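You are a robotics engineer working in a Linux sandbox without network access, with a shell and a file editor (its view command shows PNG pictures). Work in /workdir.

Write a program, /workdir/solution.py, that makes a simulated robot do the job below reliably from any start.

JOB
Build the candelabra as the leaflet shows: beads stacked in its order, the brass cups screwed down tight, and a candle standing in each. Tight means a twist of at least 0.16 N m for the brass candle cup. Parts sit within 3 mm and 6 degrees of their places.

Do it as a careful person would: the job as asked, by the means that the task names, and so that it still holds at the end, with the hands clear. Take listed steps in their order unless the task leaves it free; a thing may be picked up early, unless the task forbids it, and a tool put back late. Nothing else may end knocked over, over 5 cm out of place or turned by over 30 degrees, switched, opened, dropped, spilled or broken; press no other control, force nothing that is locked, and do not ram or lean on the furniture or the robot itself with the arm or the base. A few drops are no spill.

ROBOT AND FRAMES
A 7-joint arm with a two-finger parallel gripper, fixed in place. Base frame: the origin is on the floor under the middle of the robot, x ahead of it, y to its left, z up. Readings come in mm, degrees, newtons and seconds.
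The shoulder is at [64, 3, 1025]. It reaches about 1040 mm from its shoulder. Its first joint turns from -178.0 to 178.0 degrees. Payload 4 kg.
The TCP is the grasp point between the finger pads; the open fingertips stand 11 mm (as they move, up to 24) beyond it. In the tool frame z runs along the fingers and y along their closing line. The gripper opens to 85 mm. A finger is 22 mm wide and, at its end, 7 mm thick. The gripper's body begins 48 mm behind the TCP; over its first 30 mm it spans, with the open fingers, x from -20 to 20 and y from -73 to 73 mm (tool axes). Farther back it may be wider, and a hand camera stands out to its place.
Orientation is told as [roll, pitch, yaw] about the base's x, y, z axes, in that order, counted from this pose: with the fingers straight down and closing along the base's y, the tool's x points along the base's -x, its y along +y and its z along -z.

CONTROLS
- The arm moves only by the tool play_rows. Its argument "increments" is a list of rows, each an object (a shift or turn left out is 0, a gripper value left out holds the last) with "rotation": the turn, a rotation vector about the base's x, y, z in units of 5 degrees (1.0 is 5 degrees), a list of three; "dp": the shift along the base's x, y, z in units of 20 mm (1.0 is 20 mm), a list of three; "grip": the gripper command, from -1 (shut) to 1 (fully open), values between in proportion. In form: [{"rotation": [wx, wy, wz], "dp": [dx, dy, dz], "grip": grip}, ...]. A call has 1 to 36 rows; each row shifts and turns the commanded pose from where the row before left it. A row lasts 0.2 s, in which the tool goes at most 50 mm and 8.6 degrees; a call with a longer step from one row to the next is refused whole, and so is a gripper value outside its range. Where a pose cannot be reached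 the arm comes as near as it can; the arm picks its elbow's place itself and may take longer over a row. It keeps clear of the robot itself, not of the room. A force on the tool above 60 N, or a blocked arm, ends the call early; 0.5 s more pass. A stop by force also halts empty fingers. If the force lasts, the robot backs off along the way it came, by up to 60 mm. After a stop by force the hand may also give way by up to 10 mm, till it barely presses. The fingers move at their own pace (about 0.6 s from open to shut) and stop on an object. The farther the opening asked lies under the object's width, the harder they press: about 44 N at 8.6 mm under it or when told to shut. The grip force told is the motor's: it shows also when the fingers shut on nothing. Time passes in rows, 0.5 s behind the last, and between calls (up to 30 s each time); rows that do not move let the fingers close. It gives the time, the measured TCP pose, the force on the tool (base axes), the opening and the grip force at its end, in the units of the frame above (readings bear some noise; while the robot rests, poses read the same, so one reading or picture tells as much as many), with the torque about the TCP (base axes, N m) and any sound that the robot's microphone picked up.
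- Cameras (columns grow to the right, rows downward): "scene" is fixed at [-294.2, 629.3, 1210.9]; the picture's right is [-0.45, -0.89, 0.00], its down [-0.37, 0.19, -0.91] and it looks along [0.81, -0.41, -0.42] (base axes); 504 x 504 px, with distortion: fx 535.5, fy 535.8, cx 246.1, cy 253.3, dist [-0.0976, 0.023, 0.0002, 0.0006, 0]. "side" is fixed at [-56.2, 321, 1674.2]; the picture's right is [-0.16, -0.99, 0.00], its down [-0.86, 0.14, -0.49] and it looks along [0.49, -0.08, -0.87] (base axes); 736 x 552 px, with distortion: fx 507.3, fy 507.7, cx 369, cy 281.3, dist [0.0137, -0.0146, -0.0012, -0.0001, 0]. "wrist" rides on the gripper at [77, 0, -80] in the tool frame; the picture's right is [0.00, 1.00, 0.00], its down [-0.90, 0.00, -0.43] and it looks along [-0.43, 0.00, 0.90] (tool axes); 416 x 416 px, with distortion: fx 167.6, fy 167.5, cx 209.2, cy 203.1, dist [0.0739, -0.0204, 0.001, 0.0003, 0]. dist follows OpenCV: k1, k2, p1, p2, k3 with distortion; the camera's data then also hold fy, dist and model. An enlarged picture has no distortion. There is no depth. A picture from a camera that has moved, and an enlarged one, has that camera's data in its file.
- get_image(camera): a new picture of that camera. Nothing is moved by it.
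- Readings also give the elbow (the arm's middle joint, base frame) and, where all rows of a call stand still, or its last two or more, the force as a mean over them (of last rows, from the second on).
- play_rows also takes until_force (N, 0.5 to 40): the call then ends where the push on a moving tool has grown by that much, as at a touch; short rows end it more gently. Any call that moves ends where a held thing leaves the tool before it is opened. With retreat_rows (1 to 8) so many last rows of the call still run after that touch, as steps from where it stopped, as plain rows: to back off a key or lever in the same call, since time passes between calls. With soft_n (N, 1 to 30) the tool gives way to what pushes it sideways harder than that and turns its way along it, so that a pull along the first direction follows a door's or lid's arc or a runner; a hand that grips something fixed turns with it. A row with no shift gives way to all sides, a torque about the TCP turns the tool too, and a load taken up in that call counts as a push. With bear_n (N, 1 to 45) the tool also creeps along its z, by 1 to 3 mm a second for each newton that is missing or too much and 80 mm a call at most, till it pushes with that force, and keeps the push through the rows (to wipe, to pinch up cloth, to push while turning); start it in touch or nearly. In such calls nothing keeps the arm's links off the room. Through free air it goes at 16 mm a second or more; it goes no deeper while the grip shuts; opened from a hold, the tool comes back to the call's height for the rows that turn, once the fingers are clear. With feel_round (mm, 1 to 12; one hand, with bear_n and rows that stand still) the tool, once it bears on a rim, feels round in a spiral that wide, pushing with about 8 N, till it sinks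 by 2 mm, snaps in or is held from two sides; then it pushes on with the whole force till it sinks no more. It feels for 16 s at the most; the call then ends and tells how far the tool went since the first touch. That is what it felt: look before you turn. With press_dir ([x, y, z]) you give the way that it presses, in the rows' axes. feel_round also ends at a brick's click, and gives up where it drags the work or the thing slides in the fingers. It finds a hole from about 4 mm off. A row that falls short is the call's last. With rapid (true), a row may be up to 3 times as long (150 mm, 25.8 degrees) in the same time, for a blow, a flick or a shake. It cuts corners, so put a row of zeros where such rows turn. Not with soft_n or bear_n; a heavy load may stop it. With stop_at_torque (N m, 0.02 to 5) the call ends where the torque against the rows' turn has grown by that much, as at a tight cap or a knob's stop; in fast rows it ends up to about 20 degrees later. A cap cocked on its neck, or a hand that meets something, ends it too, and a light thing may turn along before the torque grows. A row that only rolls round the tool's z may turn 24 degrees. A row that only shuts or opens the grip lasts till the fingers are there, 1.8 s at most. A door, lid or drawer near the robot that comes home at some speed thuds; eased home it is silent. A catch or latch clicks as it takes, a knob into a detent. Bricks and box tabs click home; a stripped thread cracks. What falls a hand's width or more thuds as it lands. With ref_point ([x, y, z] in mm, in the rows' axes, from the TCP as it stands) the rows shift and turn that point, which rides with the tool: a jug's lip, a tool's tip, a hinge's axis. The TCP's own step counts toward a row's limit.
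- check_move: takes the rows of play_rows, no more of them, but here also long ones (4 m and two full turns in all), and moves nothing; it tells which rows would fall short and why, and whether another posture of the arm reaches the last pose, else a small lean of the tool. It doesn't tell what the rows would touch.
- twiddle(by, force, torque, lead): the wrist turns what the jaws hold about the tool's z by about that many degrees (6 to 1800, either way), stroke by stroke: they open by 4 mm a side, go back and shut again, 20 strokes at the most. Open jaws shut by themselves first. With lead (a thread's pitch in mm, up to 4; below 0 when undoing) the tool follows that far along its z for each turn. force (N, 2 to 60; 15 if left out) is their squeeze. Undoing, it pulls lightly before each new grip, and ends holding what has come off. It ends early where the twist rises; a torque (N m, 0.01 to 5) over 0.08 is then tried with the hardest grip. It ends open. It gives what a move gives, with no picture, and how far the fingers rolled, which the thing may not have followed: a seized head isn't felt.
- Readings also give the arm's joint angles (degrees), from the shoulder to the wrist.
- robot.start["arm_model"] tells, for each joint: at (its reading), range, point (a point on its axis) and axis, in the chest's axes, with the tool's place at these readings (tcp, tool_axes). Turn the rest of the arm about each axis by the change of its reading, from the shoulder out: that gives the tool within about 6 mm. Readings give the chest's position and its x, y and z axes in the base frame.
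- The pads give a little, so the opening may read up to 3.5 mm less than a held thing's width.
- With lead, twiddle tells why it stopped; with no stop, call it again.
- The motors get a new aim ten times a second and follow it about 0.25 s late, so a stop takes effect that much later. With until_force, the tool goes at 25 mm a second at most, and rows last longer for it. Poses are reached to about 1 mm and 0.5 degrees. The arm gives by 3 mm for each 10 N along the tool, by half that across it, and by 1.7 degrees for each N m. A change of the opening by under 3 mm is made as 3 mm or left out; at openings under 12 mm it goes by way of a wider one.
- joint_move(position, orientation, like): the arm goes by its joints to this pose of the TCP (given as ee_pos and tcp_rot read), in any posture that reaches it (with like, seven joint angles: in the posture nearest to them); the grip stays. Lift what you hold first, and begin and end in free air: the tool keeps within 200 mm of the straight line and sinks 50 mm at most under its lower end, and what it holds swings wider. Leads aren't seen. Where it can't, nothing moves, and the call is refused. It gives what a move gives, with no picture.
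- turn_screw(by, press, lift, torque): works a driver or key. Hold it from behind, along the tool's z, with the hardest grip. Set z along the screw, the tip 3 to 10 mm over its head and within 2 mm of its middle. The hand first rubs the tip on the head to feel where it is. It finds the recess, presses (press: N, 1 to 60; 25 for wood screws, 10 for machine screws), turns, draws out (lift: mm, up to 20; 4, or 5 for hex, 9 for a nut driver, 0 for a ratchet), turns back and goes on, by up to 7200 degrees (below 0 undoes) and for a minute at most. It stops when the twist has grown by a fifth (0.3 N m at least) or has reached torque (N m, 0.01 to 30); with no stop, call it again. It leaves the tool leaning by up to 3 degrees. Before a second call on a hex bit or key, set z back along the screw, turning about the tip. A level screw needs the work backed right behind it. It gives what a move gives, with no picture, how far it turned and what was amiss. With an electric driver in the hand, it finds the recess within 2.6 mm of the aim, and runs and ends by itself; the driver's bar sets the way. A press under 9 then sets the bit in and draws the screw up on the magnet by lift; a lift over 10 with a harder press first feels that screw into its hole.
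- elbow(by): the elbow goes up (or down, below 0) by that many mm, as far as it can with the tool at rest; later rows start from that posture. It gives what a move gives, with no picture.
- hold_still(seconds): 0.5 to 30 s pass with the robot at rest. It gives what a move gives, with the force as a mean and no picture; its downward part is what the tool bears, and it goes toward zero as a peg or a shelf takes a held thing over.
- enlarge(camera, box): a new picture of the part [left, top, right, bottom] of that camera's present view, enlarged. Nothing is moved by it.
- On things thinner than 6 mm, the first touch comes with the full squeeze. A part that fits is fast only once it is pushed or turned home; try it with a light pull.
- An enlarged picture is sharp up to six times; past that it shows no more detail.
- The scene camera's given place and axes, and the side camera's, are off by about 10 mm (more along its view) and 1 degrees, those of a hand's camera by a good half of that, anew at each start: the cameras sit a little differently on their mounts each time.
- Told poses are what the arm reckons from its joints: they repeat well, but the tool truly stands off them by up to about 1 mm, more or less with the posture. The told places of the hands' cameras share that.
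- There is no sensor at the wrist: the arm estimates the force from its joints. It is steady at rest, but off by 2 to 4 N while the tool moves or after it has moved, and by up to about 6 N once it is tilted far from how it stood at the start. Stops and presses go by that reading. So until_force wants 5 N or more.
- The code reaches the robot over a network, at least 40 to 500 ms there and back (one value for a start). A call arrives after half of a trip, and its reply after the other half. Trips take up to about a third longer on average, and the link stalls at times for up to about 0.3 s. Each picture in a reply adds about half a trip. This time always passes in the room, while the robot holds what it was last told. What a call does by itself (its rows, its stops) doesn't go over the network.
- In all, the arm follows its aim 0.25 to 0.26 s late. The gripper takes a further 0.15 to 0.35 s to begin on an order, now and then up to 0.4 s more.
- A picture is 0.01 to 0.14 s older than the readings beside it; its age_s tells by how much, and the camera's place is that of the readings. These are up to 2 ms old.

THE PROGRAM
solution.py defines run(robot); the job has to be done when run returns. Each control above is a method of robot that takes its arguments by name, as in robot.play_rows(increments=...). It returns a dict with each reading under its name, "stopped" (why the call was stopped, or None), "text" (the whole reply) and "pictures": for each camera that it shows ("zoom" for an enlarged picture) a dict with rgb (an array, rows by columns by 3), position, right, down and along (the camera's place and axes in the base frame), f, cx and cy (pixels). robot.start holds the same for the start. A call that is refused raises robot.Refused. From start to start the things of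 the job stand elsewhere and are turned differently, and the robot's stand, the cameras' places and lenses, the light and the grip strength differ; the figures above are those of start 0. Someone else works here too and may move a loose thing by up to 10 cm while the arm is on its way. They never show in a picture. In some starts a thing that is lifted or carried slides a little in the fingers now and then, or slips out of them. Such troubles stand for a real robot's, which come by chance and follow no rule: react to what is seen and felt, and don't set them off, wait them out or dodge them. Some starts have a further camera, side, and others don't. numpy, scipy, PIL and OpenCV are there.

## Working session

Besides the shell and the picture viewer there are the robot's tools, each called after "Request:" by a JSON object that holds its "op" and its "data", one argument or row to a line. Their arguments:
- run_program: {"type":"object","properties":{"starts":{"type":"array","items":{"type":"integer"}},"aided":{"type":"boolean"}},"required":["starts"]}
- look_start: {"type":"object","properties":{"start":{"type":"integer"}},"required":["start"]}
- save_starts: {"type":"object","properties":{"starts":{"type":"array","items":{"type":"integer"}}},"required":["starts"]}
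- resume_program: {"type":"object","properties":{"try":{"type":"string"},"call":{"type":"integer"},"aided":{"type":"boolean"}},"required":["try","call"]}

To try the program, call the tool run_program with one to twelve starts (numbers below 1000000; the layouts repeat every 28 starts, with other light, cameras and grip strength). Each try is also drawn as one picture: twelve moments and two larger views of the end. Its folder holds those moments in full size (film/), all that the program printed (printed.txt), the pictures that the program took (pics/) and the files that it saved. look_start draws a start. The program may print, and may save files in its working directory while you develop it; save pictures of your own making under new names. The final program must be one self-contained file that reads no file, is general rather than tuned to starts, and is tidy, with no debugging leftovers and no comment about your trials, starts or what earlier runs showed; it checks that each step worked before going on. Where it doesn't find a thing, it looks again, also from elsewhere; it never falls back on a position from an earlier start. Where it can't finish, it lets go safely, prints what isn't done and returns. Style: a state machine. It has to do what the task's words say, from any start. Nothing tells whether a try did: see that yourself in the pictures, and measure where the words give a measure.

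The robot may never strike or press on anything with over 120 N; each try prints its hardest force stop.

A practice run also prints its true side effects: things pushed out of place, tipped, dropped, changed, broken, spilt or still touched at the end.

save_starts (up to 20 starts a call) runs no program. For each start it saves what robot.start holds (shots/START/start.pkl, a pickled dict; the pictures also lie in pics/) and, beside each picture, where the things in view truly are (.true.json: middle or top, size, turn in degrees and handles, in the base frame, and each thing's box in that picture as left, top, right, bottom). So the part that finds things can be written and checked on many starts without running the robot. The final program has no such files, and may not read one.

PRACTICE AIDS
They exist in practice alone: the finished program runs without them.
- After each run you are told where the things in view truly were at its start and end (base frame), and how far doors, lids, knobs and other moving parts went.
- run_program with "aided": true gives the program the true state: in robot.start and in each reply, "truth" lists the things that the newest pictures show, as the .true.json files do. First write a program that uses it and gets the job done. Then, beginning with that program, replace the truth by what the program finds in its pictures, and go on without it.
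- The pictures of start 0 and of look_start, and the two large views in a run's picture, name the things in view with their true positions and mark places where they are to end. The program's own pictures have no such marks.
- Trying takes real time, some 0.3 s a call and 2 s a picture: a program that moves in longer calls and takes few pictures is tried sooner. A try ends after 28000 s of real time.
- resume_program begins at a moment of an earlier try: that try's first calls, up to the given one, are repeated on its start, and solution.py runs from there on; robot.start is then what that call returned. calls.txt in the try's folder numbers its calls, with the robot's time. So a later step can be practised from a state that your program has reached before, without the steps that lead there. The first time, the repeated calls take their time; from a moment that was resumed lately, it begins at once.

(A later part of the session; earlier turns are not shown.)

```bash
cd /workdir; cat src/k_job.py
```

```text
# ----------------------------------------------------------------------------- the job

TRIES_PER_STEP = 12
TIGHT = 0.20          # N m, as measured; the job asks for 0.16
STIFF = 0.30          # N m; a stroke ends where the twist has grown by this much
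TRIAL = 15 * DEG      # the turn over which the twist is measured
LEAD = THREAD_PITCH / (2 * np.pi)
FIRST_THREAD = 2.2    # how far a cup slips over its rod before the threads meet


@dataclass
class Step:
    """One part's place: its rod, and the height of its centre over the base."""

    rod: str
    name: str
    shape: Shape
    height: float
    part: Part = None

    def __str__(self):
        return f"{self.name} on the {self.rod} rod"

    @property
    def done(self):
        return self.part is not None and self.part.placed

    def seat(self, base):
        return base @ Pose([RODS[self.rod][0], 0, self.height])

    def site(self, base):
        entry = CUP_DEPTH if self.shape is CANDLE else RODS[self.rod][1] - self.height - self.shape.bottom
        return Site(variants(self.shape, self.seat(base)), base.axis, entry)


def leaflet_steps():
    kinds = [(rod, f"{colour} {name}", BEADS[name]) for rod, colour, name in THREADING]
    kinds += [(rod, name, shape) for name, shape in (("cup", CUP), ("candle", CANDLE)) for rod in RODS]
    level, steps = dict.fromkeys(RODS, 0.0), []
    for rod, name, shape in kinds:
        steps.append(Step(rod, name, shape, level[rod] - CUP_DEPTH * (shape is CANDLE) - shape.bottom))
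        level[rod] = steps[-1].height + shape.top
    return steps


class Job:
    """The state machine: each state does one thing, checks it, and returns the next state."""

    def __init__(self, robot):
        self.arm, self.world, self.steps = Arm(robot), World(), leaflet_steps()
        self.pattern = None
        self.step = self.part = None      # what is being worked on
        self.views = []                   # the latest pictures of it
        self.holding = False
        self.hold = None                  # the tool in the part's frame
        self.width = 0.0                  # of the part between the pads
        self.site = self.placing = None   # where the part is going, and how
        self.turned = None                # how far a cup has been turned since it was set on its rod
        self.rolled = 0.0                 # how far the hand has turned in the present stroke
        self.last_place = None            # where to begin a search
        self.way_out = None               # the pose to back off to from close quarters
        self.tries = self.misses = self.inspections = 0

    def run(self):
        state = self.survey
        while state:
            try:
                state = state()
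            except (Trouble, self.arm.robot.Refused) as trouble:
                print(f"{state.__name__}, {self.step or 'at the start'}: {trouble}")
                self.tries += 1
                state = None if state == self.leave else self.recover
        left = [str(step) for step in self.steps if not step.done]
        print("Not done: " + ", ".join(left) if left else "The candelabra is built.")

    # ---- moving and looking

    def room(self, without=None):
        return Room(self.world, without, self.hold.local(self.part.shape.corners) if self.holding else None)

    def travel(self, goal, opening=None):
        room, openings = self.room(), {self.arm.opening, opening or self.arm.opening}
        self.arm.travel(goal, lambda tool: min(room.clearance(tool, width) for width in openings), opening)

    def back_off(self):
        self.turn_back()
        if self.way_out:
            goal, self.way_out = self.way_out, None
            self.arm.move(goal)

    def look_at(self, point, distance, radius, subject=None):
        """Add a picture of point from a side that it wasn't seen from yet."""
        self.travel(next_viewpoint(self.arm, self.room(), point, distance, self.views, Room(self.world, subject)),
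                    None if self.holding else FULL_OPENING)
        self.views.append(self.arm.picture(point, radius))

    def scan(self, sway):
        """Picture the whole mat from a row of stations that sway to and fro across it."""
        mat, views = self.world.mat, []
        downward = tool_rotation(azimuth(mat.R[:, 1]), 22 * DEG)
        stations = [mat.apply([x, sway * (-1) ** k, 0]) for k, x in enumerate(np.linspace(390, -390, 7))]
        for point in stations[::1 if mat.local(self.arm.tool.p)[0] > 0 else -1]:
            pose = self.arm.within_reach(aimed(downward, point, 400))
            if pose and self.room().clearance(pose, FULL_OPENING) > 20:
                self.travel(pose, FULL_OPENING)
                views += [self.arm.picture(point, 255), self.arm.picture(point)]
        return views

    # ---- states: getting to know the table

    def survey(self):
        """Find the mat from high up, and the base from a scan of the mat."""
        arm, world = self.arm, self.world
        world.mat = world.base = world.leaflet = None
        arm.move(Pose([*arm.tool.p[:2], max(arm.tool.p[2], arm.shoulder[2] + 65)], arm.tool.R), FULL_OPENING)
        overview = []
        for way in (np.array([50, 5, -40]) + 4 * self.tries * (-1) ** self.tries) * DEG:
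            if not arm.jump(Pose(arm.shoulder + 500 * heading(way) + 190 * UP, tool_rotation(way, 25 * DEG))):
                raise Trouble("can't get an overview")
            overview.append(arm.picture(arm.tool.p - 400 * UP))
        arm.balance = white_balance(overview)
        for view in overview:
            view.balance = np.float32(arm.balance)
        world.mat = find_mat(overview, arm.shoulder)
        self.views = overview + self.scan(35.0)
        world.base = find_base([view for view in self.views if view.enlarged], world.mat)
        world.leaflet = find_leaflet(self.views, world.mat)
        return self.calibrate

    def calibrate(self):
        """Calibrate the camera on the base, then measure the base, the mat and the leaflet and find the parts."""
        arm, world, scanned = self.arm, self.world, self.views[3:]
        poses = viewpoints(arm, self.room(), world.base.p, (250, 290, 330))
        poses = [pose for pose in poses if pose.p[2] > world.base.p[2] + 150 and slant(pose, world.base.p) < 42 * DEG]
        close = []
        for pose in sorted(varied(poses, world.base.p, 6), key=lambda pose: arm.coordinates(pose)[5]):
            self.travel(pose)
            close.append(arm.picture(world.base.p + 15 * UP, 175))
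        views = close + [view for view in scanned if view.enlarged]
        base = fit_base(close, calibrate(views, world.base)[1])
        arm.mount, top = calibrate(views, base, outer_feet(close, base))
        world.base = fit_base(close, top)
        for view in self.views:
            view.pose = view.told @ arm.mount
        world.mat = fit_mat(scanned, Pose([*world.mat.p[:2], world.base.p[2] - BASE_HEIGHT], world.mat.R))
        world.leaflet = find_leaflet(self.views + close, world.mat)
        take_stock(scanned, world, world.mat.p, TABLE_REACH)
        self.pattern = Pattern(close, world.base)
        note('base', world.base.p, world.base.axis, azimuth(world.base.R[:, 0]) / DEG, 'mount', arm.mount.offset_from(Pose()) / [1, 1, 1, DEG, DEG, DEG])
        return self.choose

    # ---- states: getting hold of a part

    def choose(self):
        """Take up the next step of the leaflet."""
        self.tries = self.misses = 0
        self.last_place = self.turned = None
        self.step = next((step for step in self.steps if not step.done), None)
        if self.step is None:
            return self.inspect
        loose = [part for part in self.world.parts if part.name == self.step.name and not part.placed]
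        self.part = self.step.part = min(loose, key=lambda part: norm(part.pose.p - self.world.base.p)
                                         if part.pose else np.inf)
        return self.look

    def look(self):
        """Measure the part, and whatever lies round it, from two sides."""
        part = self.part
        if not part.pose:
            return self.search
        self.last_place, self.views = part.pose.p, []
        for _ in range(2):
            self.look_at(self.last_place, 170 + 2 * part.shape.size, 125, part)
        if part not in take_stock(self.views, self.world, self.last_place, 115):
            part.pose = None
            raise Trouble("it isn't where it was")
        self.world.level_with(part)
        if norm(part.pose.p - self.last_place) > 50:
            raise Trouble("it has been moved")
        return self.pick

    def search(self):
        """Look for a missing part round its last place, and then over the whole table."""
        if self.last_place is not None:
            centre, self.last_place, self.views = self.last_place, None, []
            for _ in range(2):
                self.look_at(centre, 340, 230)
            take_stock(self.views, self.world, centre, 220)
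        if not self.part.pose:
            take_stock(self.scan((40.0 + 10 * self.tries) * (-1) ** self.tries), self.world,
                       self.world.mat.p, TABLE_REACH)
        if not self.part.pose:
            raise Trouble("it isn't found")
        return self.look

    def pick(self):
        """Take the part so that it can go to its place, or else so that it can be set down better."""
        arm, part, shape = self.arm, self.part, self.part.shape
        room, place = self.room(part), self.step.site(self.world.base)
        direct = [] if shape is CUP and part.pose.axis[2] < 0.7 else [place]
        plan = plan_grasp(arm, room, shape, part.pose, itertools.chain(direct, spare_sites(arm, room, shape)))
        if not plan:
            return self.haul
        self.site, grasp = plan
        note('grasp', grasp.cost, np.degrees(np.arctan2(grasp.hold.axis[1], -grasp.hold.axis[2])), grasp.hold.p, self.site.entry)
        tool = grasp.part @ grasp.skew @ grasp.hold
        self.travel(tool.shifted(-tool.axis * standoff(shape)), grasp.opening)
        lying = self.confirm(grasp.part) @ grasp.skew
        self.close_at(room.off_the_floor(lying @ grasp.hold, shape.width, 1.0))
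        self.width = shape.width
        self.lift(Pose((lying.inverse() @ arm.tool).p * [0, 1, 1], grasp.hold.R))
        return self.carry

    def haul(self):
        """Take a part that can't be held properly where it lies in any way at all, to move it to a spare spot."""
        arm, part = self.arm, self.part
        tool, opening = rough_grasp(arm, self.room(part), part.shape, part.pose)
        self.travel(tool.shifted(-tool.axis * standoff(part.shape)), opening)
        shift = self.confirm(part.pose).p - part.pose.p
        self.close_at(tool.shifted(shift * [1, 1, 0]))
        self.width = max(arm.opening + 1, 12.0)
        self.lift(part.pose.inverse() @ tool)
        return self.put_down

    def close_at(self, tool):
        """Go in to this pose along the fingers, and shut the jaws."""
        arm = self.arm
        self.way_out = tool.shifted(-tool.axis * standoff(self.part.shape))
        arm.move(self.way_out)
        arm.touch(tool, 9.0)
        if norm(arm.tool.p - tool.p) > 2.5:
            raise Trouble("the hand met something on the way in")
        arm.jaws(0.0)

    def lift(self, hold):
        """Lift the part, which the jaws now hold like this, off the table or off its rod."""
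        arm, part, place = self.arm, self.part, self.step.site(self.world.base)
        if not self.gripped():
            raise Trouble(f"the jaws closed to {arm.opening:.1f} mm")
        on_rod = norm(place.poses[0].local(part.pose.p)[:2]) < 5
        self.holding, self.hold, part.pose, self.way_out = True, hold, None, None
        arm.move(arm.aim.shifted(place.up * (place.entry + 10) if on_rod else UP * 35), step=12.0)

    def confirm(self, pose):
        """The part's pose with one more picture, from just over it; it must not have moved meanwhile."""
        def hidden(view, points):
            return behind_hand(view, points) | self.world.in_rack(points)

        shape, colour = self.part.shape, self.part.colour
        view = self.arm.picture(pose.p, 1.6 * shape.size)
        prior = stiffness(pose, 2.0, 1.0, 3 * DEG, 3 * DEG if shape.sides else 1e-3)
        fit = refine(shape, colour, pose, self.views + [view], (2, 1.5, 1, 1, 0.8), prior, hidden)
        support = refine(shape, colour, fit.pose, [view], (1.5,), prior, hidden).support
        note('confirm', support, fit.pose.p, fit.pose.offset_from(pose) / [1, 1, 1, DEG, DEG, DEG])
        if support < 0.3:
            raise Trouble("it has been moved")
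        return fit.pose

    def gripped(self):
        return self.arm.squeeze > 5 and -3.8 < self.arm.opening - self.width < 2

    # ---- states: bringing it to its place

    def carry(self):
        """Bring the part over its site, and line it up with it."""
        arm, shape, aside = self.arm, self.part.shape, not self.site.entry
        for _ in range(5):
            if not aside:
                self.site = self.step.site(self.world.base)
            self.placing = best_placing(arm, Room(self.world), shape, self.hold, self.site)
            if not self.placing:
                return self.set_aside
            self.travel(self.over_seat(self.site.entry + HOVER))
            planned = self.over_seat(0.0)
            self.measure_hold()
            if not aside:
                self.placing.seat = self.find_base_again() @ self.placing.seat
            change = self.over_seat(0.0).offset_from(planned)
            if norm(change[:3]) < 4 and norm(change[3:]) < 5 * DEG:
                self.way_out = self.over_seat(max(self.site.entry + HOVER, standoff(shape)))
                return self.set_down if aside else {CUP: self.mount, CANDLE: self.stand}.get(shape, self.thread)
        raise Trouble("it doesn't stay put in the fingers")

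    def set_aside(self):
        """Find a spare site for a part that can't go to its place as it is held."""
        room = Room(self.world)
        for self.site in spare_sites(self.arm, room, self.part.shape):
            if best_placing(self.arm, room, self.part.shape, self.hold, self.site):
                return self.carry
        return self.put_down

    def over_seat(self, height):
        """The tool pose that holds the part so far over its seat."""
        return (self.placing.seat @ self.hold).shifted(self.site.up * height)

    def height(self):
        """How far over its seat the held part is."""
        return (self.arm.tool.p - self.over_seat(0.0).p) @ self.site.up

    def measure_hold(self):
        """See how the part sits in the fingers."""
        shape = self.part.shape
        expected = self.arm.tool @ self.hold.inverse()
        view = self.arm.picture(expected.p, 1.5 * shape.size)
        fit = fit_held(shape, self.part.colour, expected, view) if self.gripped() else None
        if not fit:
            raise Trouble("it isn't seen in the fingers")
        self.hold = fit.pose.inverse() @ view.tool

    def find_base_again(self):
        """See where the base stands now; returns how it has moved."""
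        world, pattern, before = self.world, self.pattern, self.world.base
        self.views = [self.arm.picture(before.p, 165)]
        base = pattern.locate(self.views, pattern.base, 10.0, 0.5)
        note('base', base and base.offset_from(pattern.base) / [1, 1, 1, DEG, DEG, DEG])
        if not base or norm(base.offset_from(pattern.base) * [1, 1, 1, 150, 150, 150]) > 4:
            for _ in range(2):
                self.look_at(before.p, 340, 280)
            base = pattern.locate(self.views, pattern.base, 130.0, 20.0)
            if not base:
                raise Trouble("the base isn't seen")
            pattern.base = base
        world.base = base
        for step in self.steps:
            if step.done:
                step.part.pose = step.seat(base)
        return base @ before.inverse()

    def enter(self, depth, least):
        """Lower the part into its way in by up to depth; after misses, aim a little to one side after another."""
        arm, entry = self.arm, self.site.entry
        if self.misses > 1:
            self.placing.seat = self.placing.seat.shifted(heading(2.4 * self.misses) * np.sqrt(self.misses))
        arm.settle(self.over_seat(entry + 4))
        arm.touch(arm.aim.shifted(-self.site.up * (4 + depth)), 6.0, step=1.2)
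        note('entered', entry - self.height())
        if not self.gripped():
            raise Trouble("it has slipped out")
        if entry - self.height() < least:
            self.misses += 1
            raise Trouble(f"it stopped {entry - self.height():.1f} mm into its way in")

    def thread(self):
        """Slide the bead down its rod as far as the hand can follow."""
        self.enter(7.0, 5.5)
        self.arm.touch(self.over_seat(self.placing.drop + 0.3), 8.0, step=5.0)
        if self.site.entry - self.height() < min(10, self.site.entry - 3):
            raise Trouble("it jams on the rod")
        return self.let_go

    def stand(self):
        """Slide the candle into its cup, down to the bottom."""
        self.enter(8.0, 6.5)
        self.arm.touch(self.over_seat(-3.0), 7.0, step=1.5)
        note('stood', self.height())
        return self.let_go

    def mount(self):
        """Set the cup on the end of its rod, turn it, and pull lightly to see that its thread has caught."""
        arm, up, first = self.arm, self.site.up, min(self.placing.stroke, 120 * DEG)
        self.enter(6.0, -0.5)
        self.placing.seat = self.placing.seat.shifted(up * (self.height() - self.site.entry + FIRST_THREAD - 0.5))
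        self.turned = 0.0
        for _ in range(3):
            if not self.twist(first - self.rolled, 4 * DEG):
                break
        arm.touch(arm.aim.shifted(up * 4.0), 6.0, step=0.6)
        note('caught', self.height() - self.site.entry + FIRST_THREAD)
        if self.height() > self.site.entry or not self.gripped():
            self.misses += 1
            raise Trouble("its thread doesn't catch")
        arm.move(self.round_cup(self.rolled))
        arm.jaws(CUP.width + RELEASE)
        self.holding, self.part.pose = False, self.placing.seat
        return self.screw

    def screw(self):
        """Screw the cup down, briskly while its thread is sure to run free, till it is measured to be tight."""
        free_run = (self.site.entry - FIRST_THREAD) / LEAD
        while self.turned < 2 * free_run:
            self.turn_back()
            self.arm.jaws(0.0)
            if not self.gripped():
                self.turned = self.part.pose = None
                raise Trouble("it isn't on the rod")
            brisk = self.turned < free_run - DEG
            angle = min(max(free_run - self.turned, 45 * DEG), self.placing.stroke - TRIAL)
            stopped = self.twist(angle, (8 if brisk else 3) * DEG)
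            note('twist', angle / DEG, self.rolled / DEG, self.turned / DEG)
            if brisk and not stopped:
                self.arm.jaws(CUP.width + RELEASE)
            elif self.try_twist() >= TIGHT:
                self.back_off()
                return self.check
        self.turned = None
        raise Trouble("it doesn't get tight")

    def round_cup(self, angle, lead=0.0):
        """The tool pose at the cup's height, turned clockwise by angle from the start of a stroke."""
        sunk = LEAD * (self.turned or 0.0) + lead * (angle - self.rolled)
        height = max(self.site.entry - FIRST_THREAD - sunk, 0.0)
        return self.over_seat(height).spun(self.placing.seat, -angle)

    def twist(self, angle, step):
        """Turn the gripped cup on by angle; tells whether a rising twist ended that early."""
        arm, start = self.arm, self.rolled
        stop = arm.play([self.round_cup(a, LEAD) for a in spaced(start, start + angle, step)[1:]],
                        stop_at_torque=STIFF)
        if stop:
            rolled = -turn_vector(arm.tool.R @ self.round_cup(start).R.T) @ self.site.up
            angle = max(wrap(rolled - angle / 2) + angle / 2, DEG)
        self.turned, self.rolled = self.turned + angle, start + angle
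        if stop and "torque" not in stop:
            raise Trouble(stop)
        return stop is not None

    def try_twist(self):
        """The twist that the cup stands: the mean over a few nudges, against what is read with open jaws."""
        arm, readings = self.arm, []
        for angle in np.linspace(self.rolled, self.rolled + TRIAL, 6)[1:]:
            arm.move(self.round_cup(angle))
            readings.append(arm.moment)
        self.turned, self.rolled = self.turned + TRIAL, self.rolled + TRIAL
        arm.jaws(CUP.width + RELEASE)
        note('trial', (np.array(readings) - arm.moment) @ self.site.up)
        return (np.mean(readings, 0) - arm.moment) @ self.site.up

    def turn_back(self):
        """Go back to the start of the stroke."""
        rolled, self.rolled = self.rolled, 0.0
        if rolled:
            self.arm.follow([self.round_cup(back) for back in spaced(rolled, 0, 8 * DEG)[1:]])

    def regrip(self):
        """Bring the open hand back round a cup that is on its rod."""
        way_out = self.over_seat(standoff(CUP))
        self.travel(way_out, CUP.width + RELEASE)
        self.way_out, self.turned = way_out, self.turned or 0.0
        if self.arm.touch(self.round_cup(0.0), 9.0):
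            self.turned = self.part.pose = None
            raise Trouble("the hand met something on the way in")
        return self.screw

    def set_down(self):
        """Lower the part onto its spare site."""
        self.arm.move(self.over_seat(6.0))
        self.arm.touch(self.over_seat(-2.5), 6.0, step=1.5)
        return self.let_go

    def put_down(self):
        """Lower the part, as it is held, onto the freest bit of the mat."""
        arm = self.arm
        tool = spare_drop(arm, Room(self.world), self.hold.local(self.part.shape.corners), self.width + RELEASE)
        self.travel(tool.shifted(UP * 60))
        self.way_out, self.site = arm.aim, Site([], UP)
        arm.touch(tool.shifted(UP * -15), 6.0, step=2.5)
        self.placing = Placing(0.0, arm.tool @ self.hold.inverse(), 0.0, 0.0)
        return self.let_go

    def let_go(self):
        """Open the jaws and back off."""
        self.arm.jaws(self.width + RELEASE)
        self.holding, self.part.pose = False, self.placing.seat
        self.back_off()
        if self.site.entry:
            return self.check
        self.tries += 1
        return self.recover

    def check(self):
        """See that the part is at its place; if it sits on its rod in some other way, take it again."""
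        part, shape, site = self.part, self.part.shape, self.step.site(self.world.base)
        seat = site.poses[0]
        self.views = [self.arm.picture(seat.p, 2 * shape.size)]
        while True:
            pose = fit_seated(shape, part.colour, seat, self.views)
            if pose and in_place(shape, pose, seat):
                part.pose, part.placed = seat, True
                print(f"done: {self.step}")
                return self.choose
            if len(self.views) > 3:
                break
            self.look_at(seat.p, 170 + 2 * shape.size, 2 * shape.size + site.entry / 2, part)
        part.pose = fit_seated(shape, part.colour, seat, self.views, spaced(0, site.entry, 6))
        self.last_place = seat.p
        if not part.pose or self.tries >= TRIES_PER_STEP:
            raise Trouble("it isn't at its place")
        self.tries += 2
        return self.regrip if shape is CUP else self.pick

    # ---- states: mending and ending

    def recover(self):
        """Back off, and go on from where the part now is."""
        arm, spent = self.arm, self.tries >= TRIES_PER_STEP
        if self.pattern is None or self.step is None or self.tries > TRIES_PER_STEP + 2:
            return self.survey if self.pattern is None and not spent else self.leave
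        if self.holding and self.gripped():
            self.back_off()
            self.turned = None
            return self.put_down if spent or self.width != self.part.shape.width else self.carry
        over_seat = self.holding and norm(self.step.seat(self.world.base).local(arm.tool.p)[:2]) < 30
        if self.holding:
            self.holding, self.last_place = False, np.r_[arm.tool.p[:2], self.world.mat.p[2]]
        if self.way_out or over_seat:
            arm.jaws(max(arm.opening, self.part.shape.width + RELEASE))
            self.back_off()
        if spent:
            return self.leave
        return self.regrip if self.turned is not None else self.check if over_seat else self.look

    def inspect(self):
        """See that the candles still stand in their cups, and take up again what doesn't."""
        base, self.views = self.world.base, []
        self.inspections += 1
        middle = base.apply(UP * self.steps[-2].height)
        while len(self.views) < 4:
            self.look_at(middle, 260, 170)
            amiss = [step for step in self.steps[-len(RODS):]
                     if not fit_seated(CANDLE, step.part.colour, step.seat(base), self.views)]
            if not amiss:
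                return self.leave
        for step in amiss:
            step.part.pose, step.part.placed = None, False
        return self.choose if self.inspections < 3 else self.leave

    def leave(self):
        """Let go of whatever is still held, just where it is, and lift the hand clear."""
        arm = self.arm
        if self.holding:
            self.way_out, self.holding = arm.aim, False
            arm.touch(arm.aim.shifted(UP * (self.world.mat.p[2] - arm.aim.p[2])), 6.0, step=2.5)
            arm.jaws(self.width + RELEASE)
        self.back_off()
        if self.world.mat:
            above = Pose([*arm.tool.p[:2], max(arm.tool.p[2], self.world.mat.p[2] + 350)], arm.tool.R)
            self.travel(arm.within_reach(above) or arm.aim)


def run(robot):
    Job(robot).run()
```

```bash
cd /workdir; cat src/j_plan.py src/g_world.py
```

```text
# ----------------------------------------------------------------------------- planning views, grasps and placings

HOVER = 20.0          # how far over its way in a part is measured and lined up
RELEASE = 11.0        # how much wider than the part the jaws open to let it go
LEAST_GAP = 2.0


def viewpoints(arm, room, point, distances):
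    """The reachable and free tool poses that look down at point, each from the nearest of these distances."""
    outward, poses = azimuth(point - arm.shoulder), []
    tilts = [np.zeros(3)] + [tilt * DEG * heading(outward + way * DEG)
                             for tilt in (20, 38, 55) for way in range(0, 360, 45)]
    for spin, tilt in itertools.product(range(-135, 136, 45), tilts):
        for distance in distances:
            pose = aimed(turn(tilt) @ tool_rotation(outward + spin * DEG), point, distance)
            if slant(pose, point) < 50 * DEG and arm.reaches(pose) and room.clearance(pose, FULL_OPENING) > 26:
                poses.append(pose)
                break
    if not poses:
        raise Trouble("no place to look from")
    return poses


def slant(tool, point):
    """How far from straight down the camera sees point."""
    return angle_between((tool @ CAMERA).p - point, UP)


def varied(poses, point, count):
    """So many of these poses, turned as differently as they come; the first looks straight down at point."""
    def spread(chosen):
        rotations = np.array([pose.R for pose in chosen])
        rotations -= rotations.mean(0)
        return np.linalg.det(np.einsum("nij,nik->jk", rotations, rotations) + 0.02 * np.eye(3))

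    chosen = [min(poses, key=lambda pose: slant(pose, point))]
    while len(chosen) < min(count, len(poses)):
        chosen.append(max((pose for pose in poses if pose not in chosen), key=lambda pose: spread(chosen + [pose])))
    return chosen


def next_viewpoint(arm, room, point, distance, earlier, surroundings):
    """A handy pose that sees point past its surroundings, from another side than the earlier views."""
    here = arm.coordinates(arm.aim, arm.joints[6])

    def cost(pose):
        eye, change = (pose @ CAMERA).p, arm.coordinates(pose) - here
        apart = min((angle_between(eye - point, view.pose.p - point) for view in earlier), default=np.pi)
        return (abs(change[5]) / 2 + norm(change[3:5]) / 2 + abs(slant(pose, point) - 22 * DEG) * 2
                + norm(eye - point) / 150 + min(surroundings.blocking(eye, point) / 20, 4)
                + max(0, 36 * DEG - apart) * 8)

    return min(viewpoints(arm, room, point, distance * np.array([1, 1.3, 1.7])), key=cost)


@dataclass
class Site:
    """Where a part is to go: any of these poses, reached along -up; the last stretch, entry, is guided."""

    poses: list
    up: np.ndarray
    entry: float = 0.0


@dataclass
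class Placing:
    cost: float
    seat: Pose        # the part at its place
    drop: float       # how far over its place it is let go, since the hand goes no deeper
    stroke: float     # how far the hand can turn clockwise from there


@dataclass
class Grasp:
    cost: float
    part: Pose        # the part where it lies
    skew: Pose        # how the closing pads will turn it
    hold: Pose        # the tool in the part's frame
    opening: float


def variants(shape, pose, flips=False):
    """The poses that look the same as this one; the first of a round part's has its x axis level."""
    count = shape.sides or 24
    if not shape.sides and abs(pose.axis[2]) < np.cos(5 * DEG):
        pose = pose @ Pose(R=turn(UP * (azimuth(pose.R[2]) - np.pi / 2)))
    ends = [np.eye(3)] + [turn(X_AXIS * np.pi)] * (flips and shape.flips)
    return [pose @ Pose(R=end @ turn(UP * 2 * np.pi * k / count)) for end in ends for k in range(count)]


def firmness(shape, hold):
    """How well the pads cover the part's grip band, from 0 to 1."""
    low, high = shape.grip_band
    x, _, z = hold.local(spaced(low, high, 0.5)[:, None] * UP).T
    tip = fingertip(shape.width)
    margin = np.min([11 - abs(x), tip - z, z - tip + 38], 0)
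    return min(1.0, ramp(margin, 0.5, 4).mean() * max(1.0, (high - low) / 24))


@functools.lru_cache
def holds(shape):
    """The ways to hold a part across its bore, as (cost, tool in the part's frame), the best first.

    At each lean, a poorer hold is kept only if its fingertips stay higher, with the part standing or lying.
    """
    tip, found = fingertip(shape.width), []
    body = hand_boxes(shape.width)[:, 8:]
    for lean in range(-80, 91, 10) if shape.flips else range(-170, 181, 10):
        R, options, kept = tool_rotation(np.pi / 2, lean * DEG), [], []
        for depth, aside in itertools.product((1.5, 2.2, 3, 4.5, 6.3, 8.3, 11, 13, 18), (0, -4, 4, -7, 7, -9, 9)):
            hold = Pose(UP * np.mean(shape.grip_band) - R @ [aside, 0, tip - depth], R)
            firm = firmness(shape, hold)
            if firm > 0.3 and box_distance(hold.local(shape.skin), *body) > 3:
                options.append((4 * (1 - firm) + abs(aside) / 8 + depth / 40, hold))
        for cost, hold in sorted(options, key=lambda pair: pair[0]):
            sunk = (hold.apply([[-11, 0, tip], [11, 0, tip]])[:, 1:] * np.sign(hold.axis[1:].round(3))).max(0)
            if not any((other < sunk + 0.6).all() for other in kept):
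                kept.append(sunk)
                found.append((cost + min(abs(lean), 70) / (20 if lean > 0 else 16), hold))
    return sorted(found, key=lambda pair: pair[0])


def standoff(shape):
    """How far the open hand backs away from a part to be clear of it."""
    return 22 + 1.2 * shape.size


def awkwardness(arm, tool, gap):
    """The cost of a small gap, a stretched arm and a rolled wrist."""
    joints = arm.posture(tool)
    return 3 * ramp(gap, 12, 0) ** 2 + 2 * ramp(joints[3], 45 * DEG, 15 * DEG) ** 2 + 0.1 * joints[6] ** 2


def best_placing(arm, room, shape, hold, site):
    """The best way to bring a part that is held like this to the site, or None."""
    top = max(site.entry + HOVER, standoff(shape))
    most_drop = max(site.entry - 16, 0) if shape in BEADS.values() else 0
    best = None
    for seat in site.poses:
        tool = seat @ hold
        if not (arm.reaches(tool) and arm.reaches(tool.shifted(site.up * top))
                and room.clearance(tool.shifted(site.up * most_drop), shape.width + RELEASE) >= 1.0):
            continue
        drop, gaps = np.inf, []
        for height in np.r_[spaced(top, 6, 8), 3, 1, 0]:
            gap = room.gripping(tool.shifted(site.up * height), shape.width, shape.width + RELEASE)
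            if gap < 1.0 or gap < LEAST_GAP and height > 3:
                break
            drop, gaps = height, gaps + [gap]
        if drop > most_drop:
            continue
        cost, stroke = drop / 70 + awkwardness(arm, tool, min(gaps[:max(1, len(gaps) // 2)])), 0.0
        if shape is CUP and site.entry:
            stroke = free_stroke(arm, room, tool, seat)
            if stroke < 60 * DEG:
                continue
            cost += 5 / stroke
        if best is None or cost < best.cost:
            best = Placing(cost, seat, drop, stroke)
    return best


def free_stroke(arm, room, tool, seat):
    """How far the hand can turn clockwise round a cup from this pose."""
    stroke = 0.0
    while stroke < 225 * DEG:
        turned = tool.spun(seat, -stroke - 15 * DEG)
        if (not (arm.reaches(turned) and arm.reaches(turned.shifted(seat.axis * 30)))
                or room.clearance(turned, CUP.width + RELEASE + 2) < 5):
            break
        stroke += 15 * DEG
    return stroke


def approach(arm, room, shape, tool, width, opening):
    """The least clearance on the way in to a grasp, in the grasp and on lifting; 0 if it is out of reach."""
    way_in = [tool.shifted(-tool.axis * share * standoff(shape)) for share in (0.4, 1)]
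    if tool.axis[2] > -0.3 or not all(map(arm.reaches, (tool, way_in[-1], tool.shifted(UP * 40)))):
        return 0.0
    gap = room.gripping(tool, width, opening)
    if gap < LEAST_GAP:
        return gap
    return min([gap] + [room.clearance(place, opening) for place in way_in + [tool.shifted(UP * 25)]])


def best_pick(arm, room, shape, pose, hold):
    """The best way to take hold like this of a part that lies at pose, or None."""
    best = None
    for variant, degrees in itertools.product(variants(shape, pose, True), (0, -4, 4, -8, 8) if shape.sides else [0]):
        skew = Pose(R=turn(Y_AXIS * degrees * DEG))
        tool = variant @ skew @ hold
        for spare, cost in ((16, 0.0), (8, 1.5)):
            gap = approach(arm, room, shape, tool, shape.width, shape.width + spare)
            if gap >= LEAST_GAP:
                cost += awkwardness(arm, tool, gap) + 1 + tool.axis[2] + abs(degrees) / 2
                if best is None or cost < best.cost:
                    best = Grasp(cost, variant, skew, hold, shape.width + spare)
                break
    return best


def plan_grasp(arm, room, shape, pose, sites):
    """The first of the sites that a part can be brought to, and the best of the first few grasps for it; or None."""
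    pick = functools.cache(functools.partial(best_pick, arm, room, shape, pose))
    for site in sites:
        best, to_beat, count = None, np.inf, 0
        for cost, hold in holds(shape):
            if cost + 1.0 >= to_beat or count >= 6:
                break
            if site.entry and hold.axis[2] > -0.3:
                continue
            grasp = pick(hold)
            placing = grasp and cost + grasp.cost < to_beat and best_placing(arm, room, shape, hold, site)
            if placing:
                count += 1
                if cost + grasp.cost + placing.cost < to_beat:
                    best, to_beat = grasp, cost + grasp.cost + placing.cost
        if best:
            return site, best
    return None


def rough_grasp(arm, room, shape, pose):
    """The tool pose and the opening for taking a part across whatever side the jaws can get at."""
    corners, options = pose.apply(shape.corners), []
    for way, lean, depth in itertools.product(range(0, 360, 10), range(-60, 61, 10), (8, 3)):
        R = tool_rotation(way * DEG, lean * DEG)
        across = (corners - pose.p) @ R[:, 1]
        width, left, right = (np.ptp(corners @ turn(UP * off * DEG) @ R[:, 1]) for off in (0, -5, 5))
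        width = np.ceil(width)
        if width > 65:
            continue
        tool = Pose(pose.p + R @ [0, (across.min() + across.max()) / 2, depth - fingertip(width)], R)
        tool = room.off_the_floor(tool, width, 1.5)
        if tool.local(pose.p)[2] < fingertip(width) and abs(tool.local(pose.p)[0]) < 10:
            gap = approach(arm, room, shape, tool, width, width + 12)
            if gap >= LEAST_GAP:
                cost = awkwardness(arm, tool, gap) + width / 4 + abs(left - right) + abs(lean) / 30 - depth / 10
                options.append((cost, tool, width + 12))
    if not options:
        raise Trouble("the hand can't get at it")
    return min(options, key=lambda option: option[0])[1:]


def spare_spots(arm, room):
    """Two free and handy points on the mat."""
    spots = room.world.mat.apply(grid(spaced(-320, 320, 20), spaced(-120, 120, 20), [0]))
    free = np.array([norm(room.points[::3, :2] - spot[:2]).min() for spot in spots])
    merit = np.minimum(free, 60 + free / 2) - 0.25 * abs(norm((spots - arm.shoulder)[:, :2]) - 560)
    first = spots[np.argmax(merit)]
    return first, spots[np.argmax(merit - 1000 * (norm(spots - first) < 200))]


def spare_drop(arm, room, load, opening):
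    """The tool pose that sets a held load on a spare spot, leaning as it does now if that is handy."""
    spot, options = spare_spots(arm, room)[0], []
    for (cost, leaning), way in itertools.product(((0, arm.aim.R), (2, TOOL_DOWN)), range(0, 360, 30)):
        R = turn(UP * way * DEG) @ leaning
        tool = Pose(spot - UP * (load @ R[2]).min(), R)
        if arm.reaches(tool) and arm.reaches(tool.shifted(UP * 60)):
            options.append((cost + awkwardness(arm, tool, room.clearance(tool.shifted(UP * 8), opening)), tool))
    if not options:
        raise Trouble("there is no place to put it down")
    return min(options, key=lambda option: option[0])[1]


def spare_sites(arm, room, shape):
    """Sites on the spare spots, the best first: standing, tilted so that it falls upright, or lying handily."""
    def resting(spot, tilt):
        turns = [turn(UP * way * DEG) @ turn(Y_AXIS * tilt * DEG) for way in range(0, 360, 30)]
        return [Pose(spot - UP * (shape.corners @ R[2]).min(), R) for R in turns]

    def site(poses):
        return Site([pose @ Pose(R=turn(UP * spin)) for pose in poses for spin in (np.pi / 2, -np.pi / 2)], UP)

    spots = spare_spots(arm, room)
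    for spot in spots:
        yield Site(variants(shape, Pose(spot - UP * shape.bottom)), UP)
    standing, lying = (35, 125) if shape is CONE else (0, 90)
    if standing:
        for spot in spots:
            yield site(resting(spot, standing))
    halfway = [hold for _, hold in holds(shape)
               if abs(angle_between(hold.axis, -UP) / DEG - (standing + lying) / 2) < 11][:12]
    for spot in spots:
        yield site([pose for pose in resting(spot, lying)
                    if any(best_pick(arm, room, shape, pose, hold) for hold in halfway)])

# ----------------------------------------------------------------------------- what stands on the table

@dataclass(eq=False)
class Part:
    name: str
    shape: Shape
    colour: str
    pose: Pose = None       # where it was last seen; None while it is held or lost
    placed: bool = False


def slab(size, depth, step=5.0):
    """Points on the top and the sides of a block whose top is centred on the origin."""
    points = grid(spaced(-size[0] / 2, size[0] / 2, step), spaced(-size[1] / 2, size[1] / 2, step),
                  spaced(-depth, 0, step))
    return points[(points[:, 2] == 0) | (abs(points[:, :2]) == np.array(size) / 2).any(1)]


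def on_base(points, margin=0.0):
    """Which of these points (in the base's own frame) lie within its rounded outline."""
    straight = (BASE_SIZE[0] - BASE_SIZE[1]) / 2
    return np.hypot(np.maximum(abs(points[..., 0]) - straight, 0), points[..., 1]) < BASE_SIZE[1] / 2 + margin


class World:
    """The poses of the things: of a part's centre, else of a top's middle. The mat's y points away from the robot."""

    def __init__(self):
        self.mat = self.base = self.rack = self.leaflet = None
        self.parts = [Part(f"{colour} {name}", BEADS[name], colour) for _, colour, name in THREADING]
        self.parts += [Part("cup", CUP, "gold") for _ in RODS] + [Part("candle", CANDLE, "wax") for _ in RODS]

    def tip(self, rod):
        return self.base @ Pose([RODS[rod][0], 0, RODS[rod][1]])

    def floor(self, points, margin=0.0):
        """The height of the mat or the table under these points."""
        over_mat = (abs(self.mat.local(points)[..., :2]) < np.array(MAT_SIZE) / 2 + margin).all(-1)
        return self.mat.p[2] - MAT_THICKNESS * ~over_mat

    def ground(self, points):
        """The height of what a loose part would lie on at these points."""
        local = self.base.local(points)
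        return np.where(on_base(local), points[..., 2] - local[..., 2] / self.base.axis[2], self.floor(points))

    def level_with(self, part):
        """Take the floor's height from a part that stands flat on it, as the arm's reckoning varies with its posture."""
        foot = part.pose.apply(part.shape.corners)[:, 2].min()
        gap = foot - self.floor(part.pose.p)
        if abs(part.pose.axis[2]) > np.cos(3 * DEG) and abs(gap) < 2.5 and part.shape is not CANDLE:
            self.mat = self.mat.shifted(UP * (part.pose.p[2] - part.shape.top - self.floor(part.pose.p)))

    def rack_places(self):
        return [self.rack @ Pose([k * RACK_PITCH, 0, -RACK_DEPTH - CANDLE.bottom]) for k in (-1, 0, 1)]

    def in_rack(self, points):
        if not self.rack:
            return np.zeros(points.shape[:-1], bool)
        local = self.rack.local(points)
        return (abs(local[..., :2]) < np.array(RACK_SIZE) / 2).all(-1) & (local[..., 2] < 3)

    def obstacles(self, without=None):
        clouds = [part.pose.apply(part.shape.skin) for part in self.parts if part.pose and part is not without]
        if self.base:
            block = grid(spaced(-155, 155, 5), spaced(-40, 40, 5), [0, -8, -16, -24])
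            block = block[on_base(block, 1.5) & ((block[:, 2] == 0) | ~on_base(block, -4))]
            clouds += [self.base.apply(block)] + [self.tip(rod).apply(ring(4, -depth, 5)) for rod in RODS
                                                  for depth in spaced(0, RODS[rod][1], 4)]
        if self.rack:
            clouds.append(self.rack.apply(slab(RACK_SIZE, RACK_HEIGHT)))
        if self.leaflet:
            clouds.append(self.leaflet.apply(slab(LEAFLET_SIZE, 0.0, 10.0)))
        return np.concatenate(clouds + [np.zeros((0, 3))])


class Room:
    """Tells how far the hand stays from everything else; load is a held part's corners in the tool frame."""

    def __init__(self, world, without=None, load=None):
        self.world, self.points, self.load = world, world.obstacles(without), load

    def clearance(self, tool, opening):
        low, high = hand_boxes(opening)
        if self.load is not None:
            low, high = np.r_[low, [self.load.min(0)]], np.r_[high, [self.load.max(0)]]
        corners = tool.apply(box_corners(low, high))
        near = self.points[((self.points > corners.min(0) - 30) & (self.points < corners.max(0) + 30)).all(1)]
        return min(30.0, self.headroom(corners) + 4, TABLE_REACH - abs(self.world.mat.local(corners)[:, 0]).max(),
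                   box_distance(tool.local(near), low, high))

    def headroom(self, points):
        """How far the points stay above the mat and the table."""
        return (points[:, 2] - self.world.floor(points, 3.0)).min()

    def off_the_floor(self, tool, opening, gap):
        """The pose, raised if need be so that the hand stays gap above the floor."""
        return tool.shifted(UP * max(0, gap - self.headroom(tool.apply(box_corners(*hand_boxes(opening))))))

    def gripping(self, tool, width, opening):
        """The clearance while the jaws go between these two openings; the fingertips may skim the floor."""
        if self.headroom(tool.apply(box_corners(*hand_boxes(width)))) < 1.0:
            return 0.0
        return min(self.clearance(tool, opening), self.clearance(tool, width))

    def blocking(self, eye, point):
        """How many points of other things lie about the line of sight from eye to point."""
        way = unit(eye - point)
        along = (self.points - point) @ way
        return np.sum((along > 15) & (norm(self.points - point - along[:, None] * way) < 18))
```

```bash
cd /workdir; cat dev/hook.py; cat dev/rl.py; cat dev/lg.sh; cat dev/t30.py; cat dev/t31.py; cat dev/t28.py; ls runs | tail -30
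```

```text
# ======================= dev hook (appended to dev builds only)
import pickle, time, io, os, json, traceback, builtins
np.set_printoptions(precision=2,suppress=True,linewidth=200)
_G=globals()
class _P(pickle.Pickler):
    def persistent_id(s,o):
        if isinstance(o,_Spy): return ('robot',)
        if isinstance(o,(type,Solid)):
            for k,v in _G.items():
                if v is o and (not isinstance(o,type) or o.__module__==Pose.__module__): return ('g',k)
        if isinstance(o,View):
            if not hasattr(o,'_id'): return None
            return ('view',o._id,o.pose.p,o.pose.R,o.balance)
class _U(pickle.Unpickler):
    robot=None; folder=None
    def persistent_load(s,i):
        if i[0]=='robot': return s.robot
        if i[0]=='g': return _G[i[1]]
        v=_loadview(i[1]); v.pose=Pose(i[2],i[3]); v.balance=i[4]; return v
def _loadview(path):
    u=_U(open(path,'rb')); v=u.load(); v.rgb=cv2.imdecode(v.rgb,1); v._id=path; return v
def _dump(o,path):
    with open(path,'wb') as f: _P(f).dump(o)
class _Spy:
    def __init__(s,robot): s._r=robot; s.start=robot.start; s.Refused=robot.Refused; s.n=0; s.last=robot.start; s.log=open('log.txt','w'); s.t=0; s.truth={}
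    def __getattr__(s,n):
        f=getattr(s._r,n)
        def g(**k):
            try: r=f(**k)
            except s.Refused as e:
                s.log.write(f'REFUSED {n} {e}\n'); raise
            s.n+=1; s.last=r; s.t=r.get('t',s.t)
            if 'ee_pos' in r:
                extra={a:b for a,b in r.items() if a not in ('text','pictures','truth','chest position','chest axes','elbow','joint angles',"joints allow a turn about the tool's z of",'ee_pos','tcp_rot','ft_force','moment','grip_width','gripper_force','t') and b is not None}
                extra={a[:30]:(b[:70] if isinstance(b,str) else b) for a,b in extra.items() if not a.startswith('stopped in')}
                s.log.write(f"#{s.n} {n} {len(k.get('increments',''))} t={r['t']} p={r['ee_pos']} r={r['tcp_rot']} F={r['ft_force']} M={r['moment']} w={r['grip_width']} g={r['gripper_force']} q={np.round(r['joint angles']).astype(int).tolist()} {extra or ''} { {a:b for a,b in k.items() if a!='increments'} or ''}\n"); s.log.flush()
            return r
        return g
def _hook(robot,resume=None):
    spy=_Spy(robot); os.makedirs('v',exist_ok=True); os.makedirs('s',exist_ok=True)
    pic=Arm.picture; tag=['']
    def picture(self,*a,**k):
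        v=pic(self,*a,**k); v.tag=tag[0]; v.truth=spy.last.get('truth'); rgb=v.rgb; v.rgb=cv2.imencode('.png',rgb,[16,1])[1]
        path=os.path.abspath(f'v/{spy.n:04d}.pkl'); _dump(v,path); v.rgb=rgb; v._id=path; spy.log.write(f'#{spy.n} picture {tag[0]}\n'); return v
    Arm.picture=picture
    if resume:
        u=_U(open(resume,'rb')); u.robot=spy; job,name,spy.n=u.load(); job.arm.robot=spy
        for k,v in RESUME_ATTRS.items():
            if not hasattr(job,k): setattr(job,k,v)
    else: job,name=Job(spy),None
    states=[n for n,f in vars(Job).items() if callable(f) and n in STATES]
    for n in states:
        def wrap_(n=n,f=getattr(Job,n)):
            def g(self):
                tag[0]=f'{n} {self.step.name if self.step else ""}'; _dump((self,n,spy.n),f's/{spy.n:04d}_{n}.pkl')
                spy.log.write(f'--- {n} {self.step} (call {spy.n}, t {spy.t})\n'); c=time.process_time()
                try: return f(self)
                except (Trouble,spy.Refused) as e: spy.log.write(f'!!! {e}\n'); print(f'[{spy.n}]',end=' '); raise
                finally: spy.log.write(f'    cpu {time.process_time()-c:.1f}\n')
            g.__name__=n; setattr(Job,n,g)
        wrap_()
    _G['note']=lambda *a:(spy.log.write('  . '+' '.join(str(np.round(x,2)) if isinstance(x,(float,np.floating,np.ndarray)) else str(x) for x in a)+'\n'),spy.log.flush())
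    if resume:
        first=[getattr(job,name)]; survey=Job.survey
        def g(self): return first.pop() if first else survey(self)
        g.__name__='survey'; Job.survey=g
    if os.path.exists('/workdir/dev/extra.py'): exec(open('/workdir/dev/extra.py').read(),_G,dict(job=job,spy=spy))
    job.run(); print('t',spy.t,'calls',spy.n,'cpu %.0f'%time.process_time())
STATES='survey calibrate choose look search pick carry set_aside thread stand screw set_down let_go check recover inspect leave mount regrip put_down haul'.split()
RESUME_ATTRS={'rolled':0.0,'width':0.0}
def note(*a): pass
def _gap(f,start):
    u=_U(open(f,'rb')); job=u.load()[0]
    if 'ee_pos' in start: return norm(job.arm.tool.p-start['ee_pos'])
    return norm((job.arm.tool@CAMERA).p-list(start['pictures'].values())[0]['position'])
def run(robot):
    resume=None
    if robot.start.get('t',0)>0.3 or 'wrist' not in robot.start.get('pictures',{}): resume=min(open('/workdir/dev/resume.txt').read().split(),key=lambda f:_gap(f,robot.start))
    _hook(robot,resume)
"""load things from a dev run"""
from tools import *
exec(open('/workdir/dev/hook.py').read().split('def _hook')[0])
def views(run,tag=''):
    for f in sorted(glob.glob(f'/workdir/runs/{run}/v/*.pkl')):
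        v=_U(open(f,'rb')).load()
        if v.tag.startswith(tag): v.rgb=cv2.imdecode(v.rgb,1); v.n=int(f[-8:-4]); yield v
def view(run,n):
    v=_loadview(f'/workdir/runs/{run}/v/{n:04d}.pkl'); v.n=n; return v
def snap(run,n,name=''):
    f=sorted(glob.glob(f'/workdir/runs/{run}/s/{n:04d}_{name}*.pkl'))[0]
    return _U(open(f,'rb')).load()[0]
def things(v):
    t=v.truth
    if isinstance(t,dict): t=t.get('things',t)
    return t or []
_l0=_loadview
def _loadview(path):
    if not os.path.exists(path):
        import re; k=re.search(r'runs/([^/]+)/v/(\d+)',path)
        path=f'/workdir/runs/{k[1]}/v/{k[2]}.pkl' if k else CUR[0]+path[-11:]
    return _l0(path)
CUR=['']
#!/bin/bash
# lg.sh run from to : compact log lines between call numbers
awk -v a=$2 -v b=$3 '/^#/{n=substr($1,2)+0} n>=a&&n<=b' /workdir/runs/$1/log.txt | grep -v "cpu\| picture " | sed -e "s/{'mean force[^}]*}//; s/play_rows //; s/ M=\[[^]]*\]//; s/stopped in row/row/; s/{'stopped': //" | cut -c1-${4:-190}
from tools import *
import re
rows=[]
for f in sorted(glob.glob('../runs/0[23]*/log.txt')):
    for l in open(f):
        m=re.match(r"#(\d+) (\w+) \d+ t=\S+ p=(\[.*?\]) r=(\[.*?\]) .* q=(\[.*?\]) (.*)",l)
        if not m or m[2]=='elbow': continue
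        p=np.array(eval(m[3])); R=Rotation.from_euler('xyz',eval(m[4]),degrees=True).as_matrix()@TOOL_DOWN
        why=re.search(r"row \d+: ([a-z' ]+)",m[6]) if 'out of reach' in m[6] else None
        rows.append((f.split('/')[2],int(m[1]),p,R,np.array(eval(m[5])),why[1] if why else ('?' if 'out of reach' in m[6] else '')))
pickle.dump(rows,open('../tmp/poses.pkl','wb'))
seen=set()
for r in rows:
    if r[5]:
        w=r[2]-309.5*r[3][:,2]; key=(r[0],tuple((w/25).round()))
        if key in seen: continue
        seen.add(key); print(r[0],r[1],r[5][:32],'tcp',r[2].round(),'wrist',w.round(),'cam',(r[2]+r[3]@[85,0,-100]).round(),r[4])
ok=[r for r in rows if not r[5]]
W=np.array([r[2]-309.5*r[3][:,2] for r in ok]); print(len(ok))
i=np.argsort(norm(W[:,:2]))
last=None
for k in i[:60]:
    if last is None or norm(W[k]-last)>10: print(ok[k][0],ok[k][1],W[k].round(),ok[k][4]); last=W[k]
print('least x'); last=None
for k in np.argsort(W[:,0])[:30]:
    if last is None or norm(W[k]-last)>10: print(ok[k][0],ok[k][1],W[k].round(),ok[k][4]); last=W[k]
from rl import *
from rl import _U
import re
for d in sorted(glob.glob('../runs/021_*')+glob.glob('../runs/031_*')):
    run=d.split('/')[-1]; out=[]; last=None
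    for l in open(d+'/log.txt'):
        m=re.match(r"#(\d+) (\w+) \d+ t=\S+ p=(\[.*?\]) r=(\[.*?\]) ",l)
        if m: last=Pose(eval(m[3]),Rotation.from_euler('xyz',eval(m[4]),degrees=True).as_matrix()@TOOL_DOWN)
        if ' picture ' in l and len(out)<12:
            v=_U(open(f"{d}/v/{int(l.split()[0][1:]):04d}.pkl",'rb')).load()
            out.append((last.inverse()@v.told).offset_from(CAMERA)/[1,1,1,DEG,DEG,DEG])
        if 'mount [' in l: mount=l.split('mount ')[1].strip(); break
    print(run,np.median(out,0),np.std(out,0).max().round(2),mount)
from rl import *
from rl import _U
for run,n in [('028_start15',74),('028_start15',91),('028_start15',160)]:
    job=snap(run,n,'pick'); arm=job.arm; part=job.part; shape=part.shape
    room=job.room(part); t=time.time()
    print(run,n,part.name,part.pose.p,part.pose.axis)
    for i,site in enumerate(itertools.chain([job.step.site(job.world.base)],spare_sites(arm,room,shape))):
        g=plan_grasp(arm,room,shape,part.pose,site)
        print(i,len(site.poses),g and (round(g.cost,1),round(np.degrees(np.arctan2(g.hold.axis[1],-g.hold.axis[2]))),g.hold.p,firmness(shape,g.hold)),round(time.time()-t,1))
021_start14
021_start15
021_start18
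021_start19
021_start23
021_start24
021_start3
021_start5
021_start6
022_start0
023_start0
024_start0
025_start19
026_start19
027_start19
028_start15
029_start23
030_start15
031_start30
031_start32
031_start35
031_start36
031_start37
031_start39
031_start40
031_start41
031_start44
031_start45
031_start48
031_start49
```

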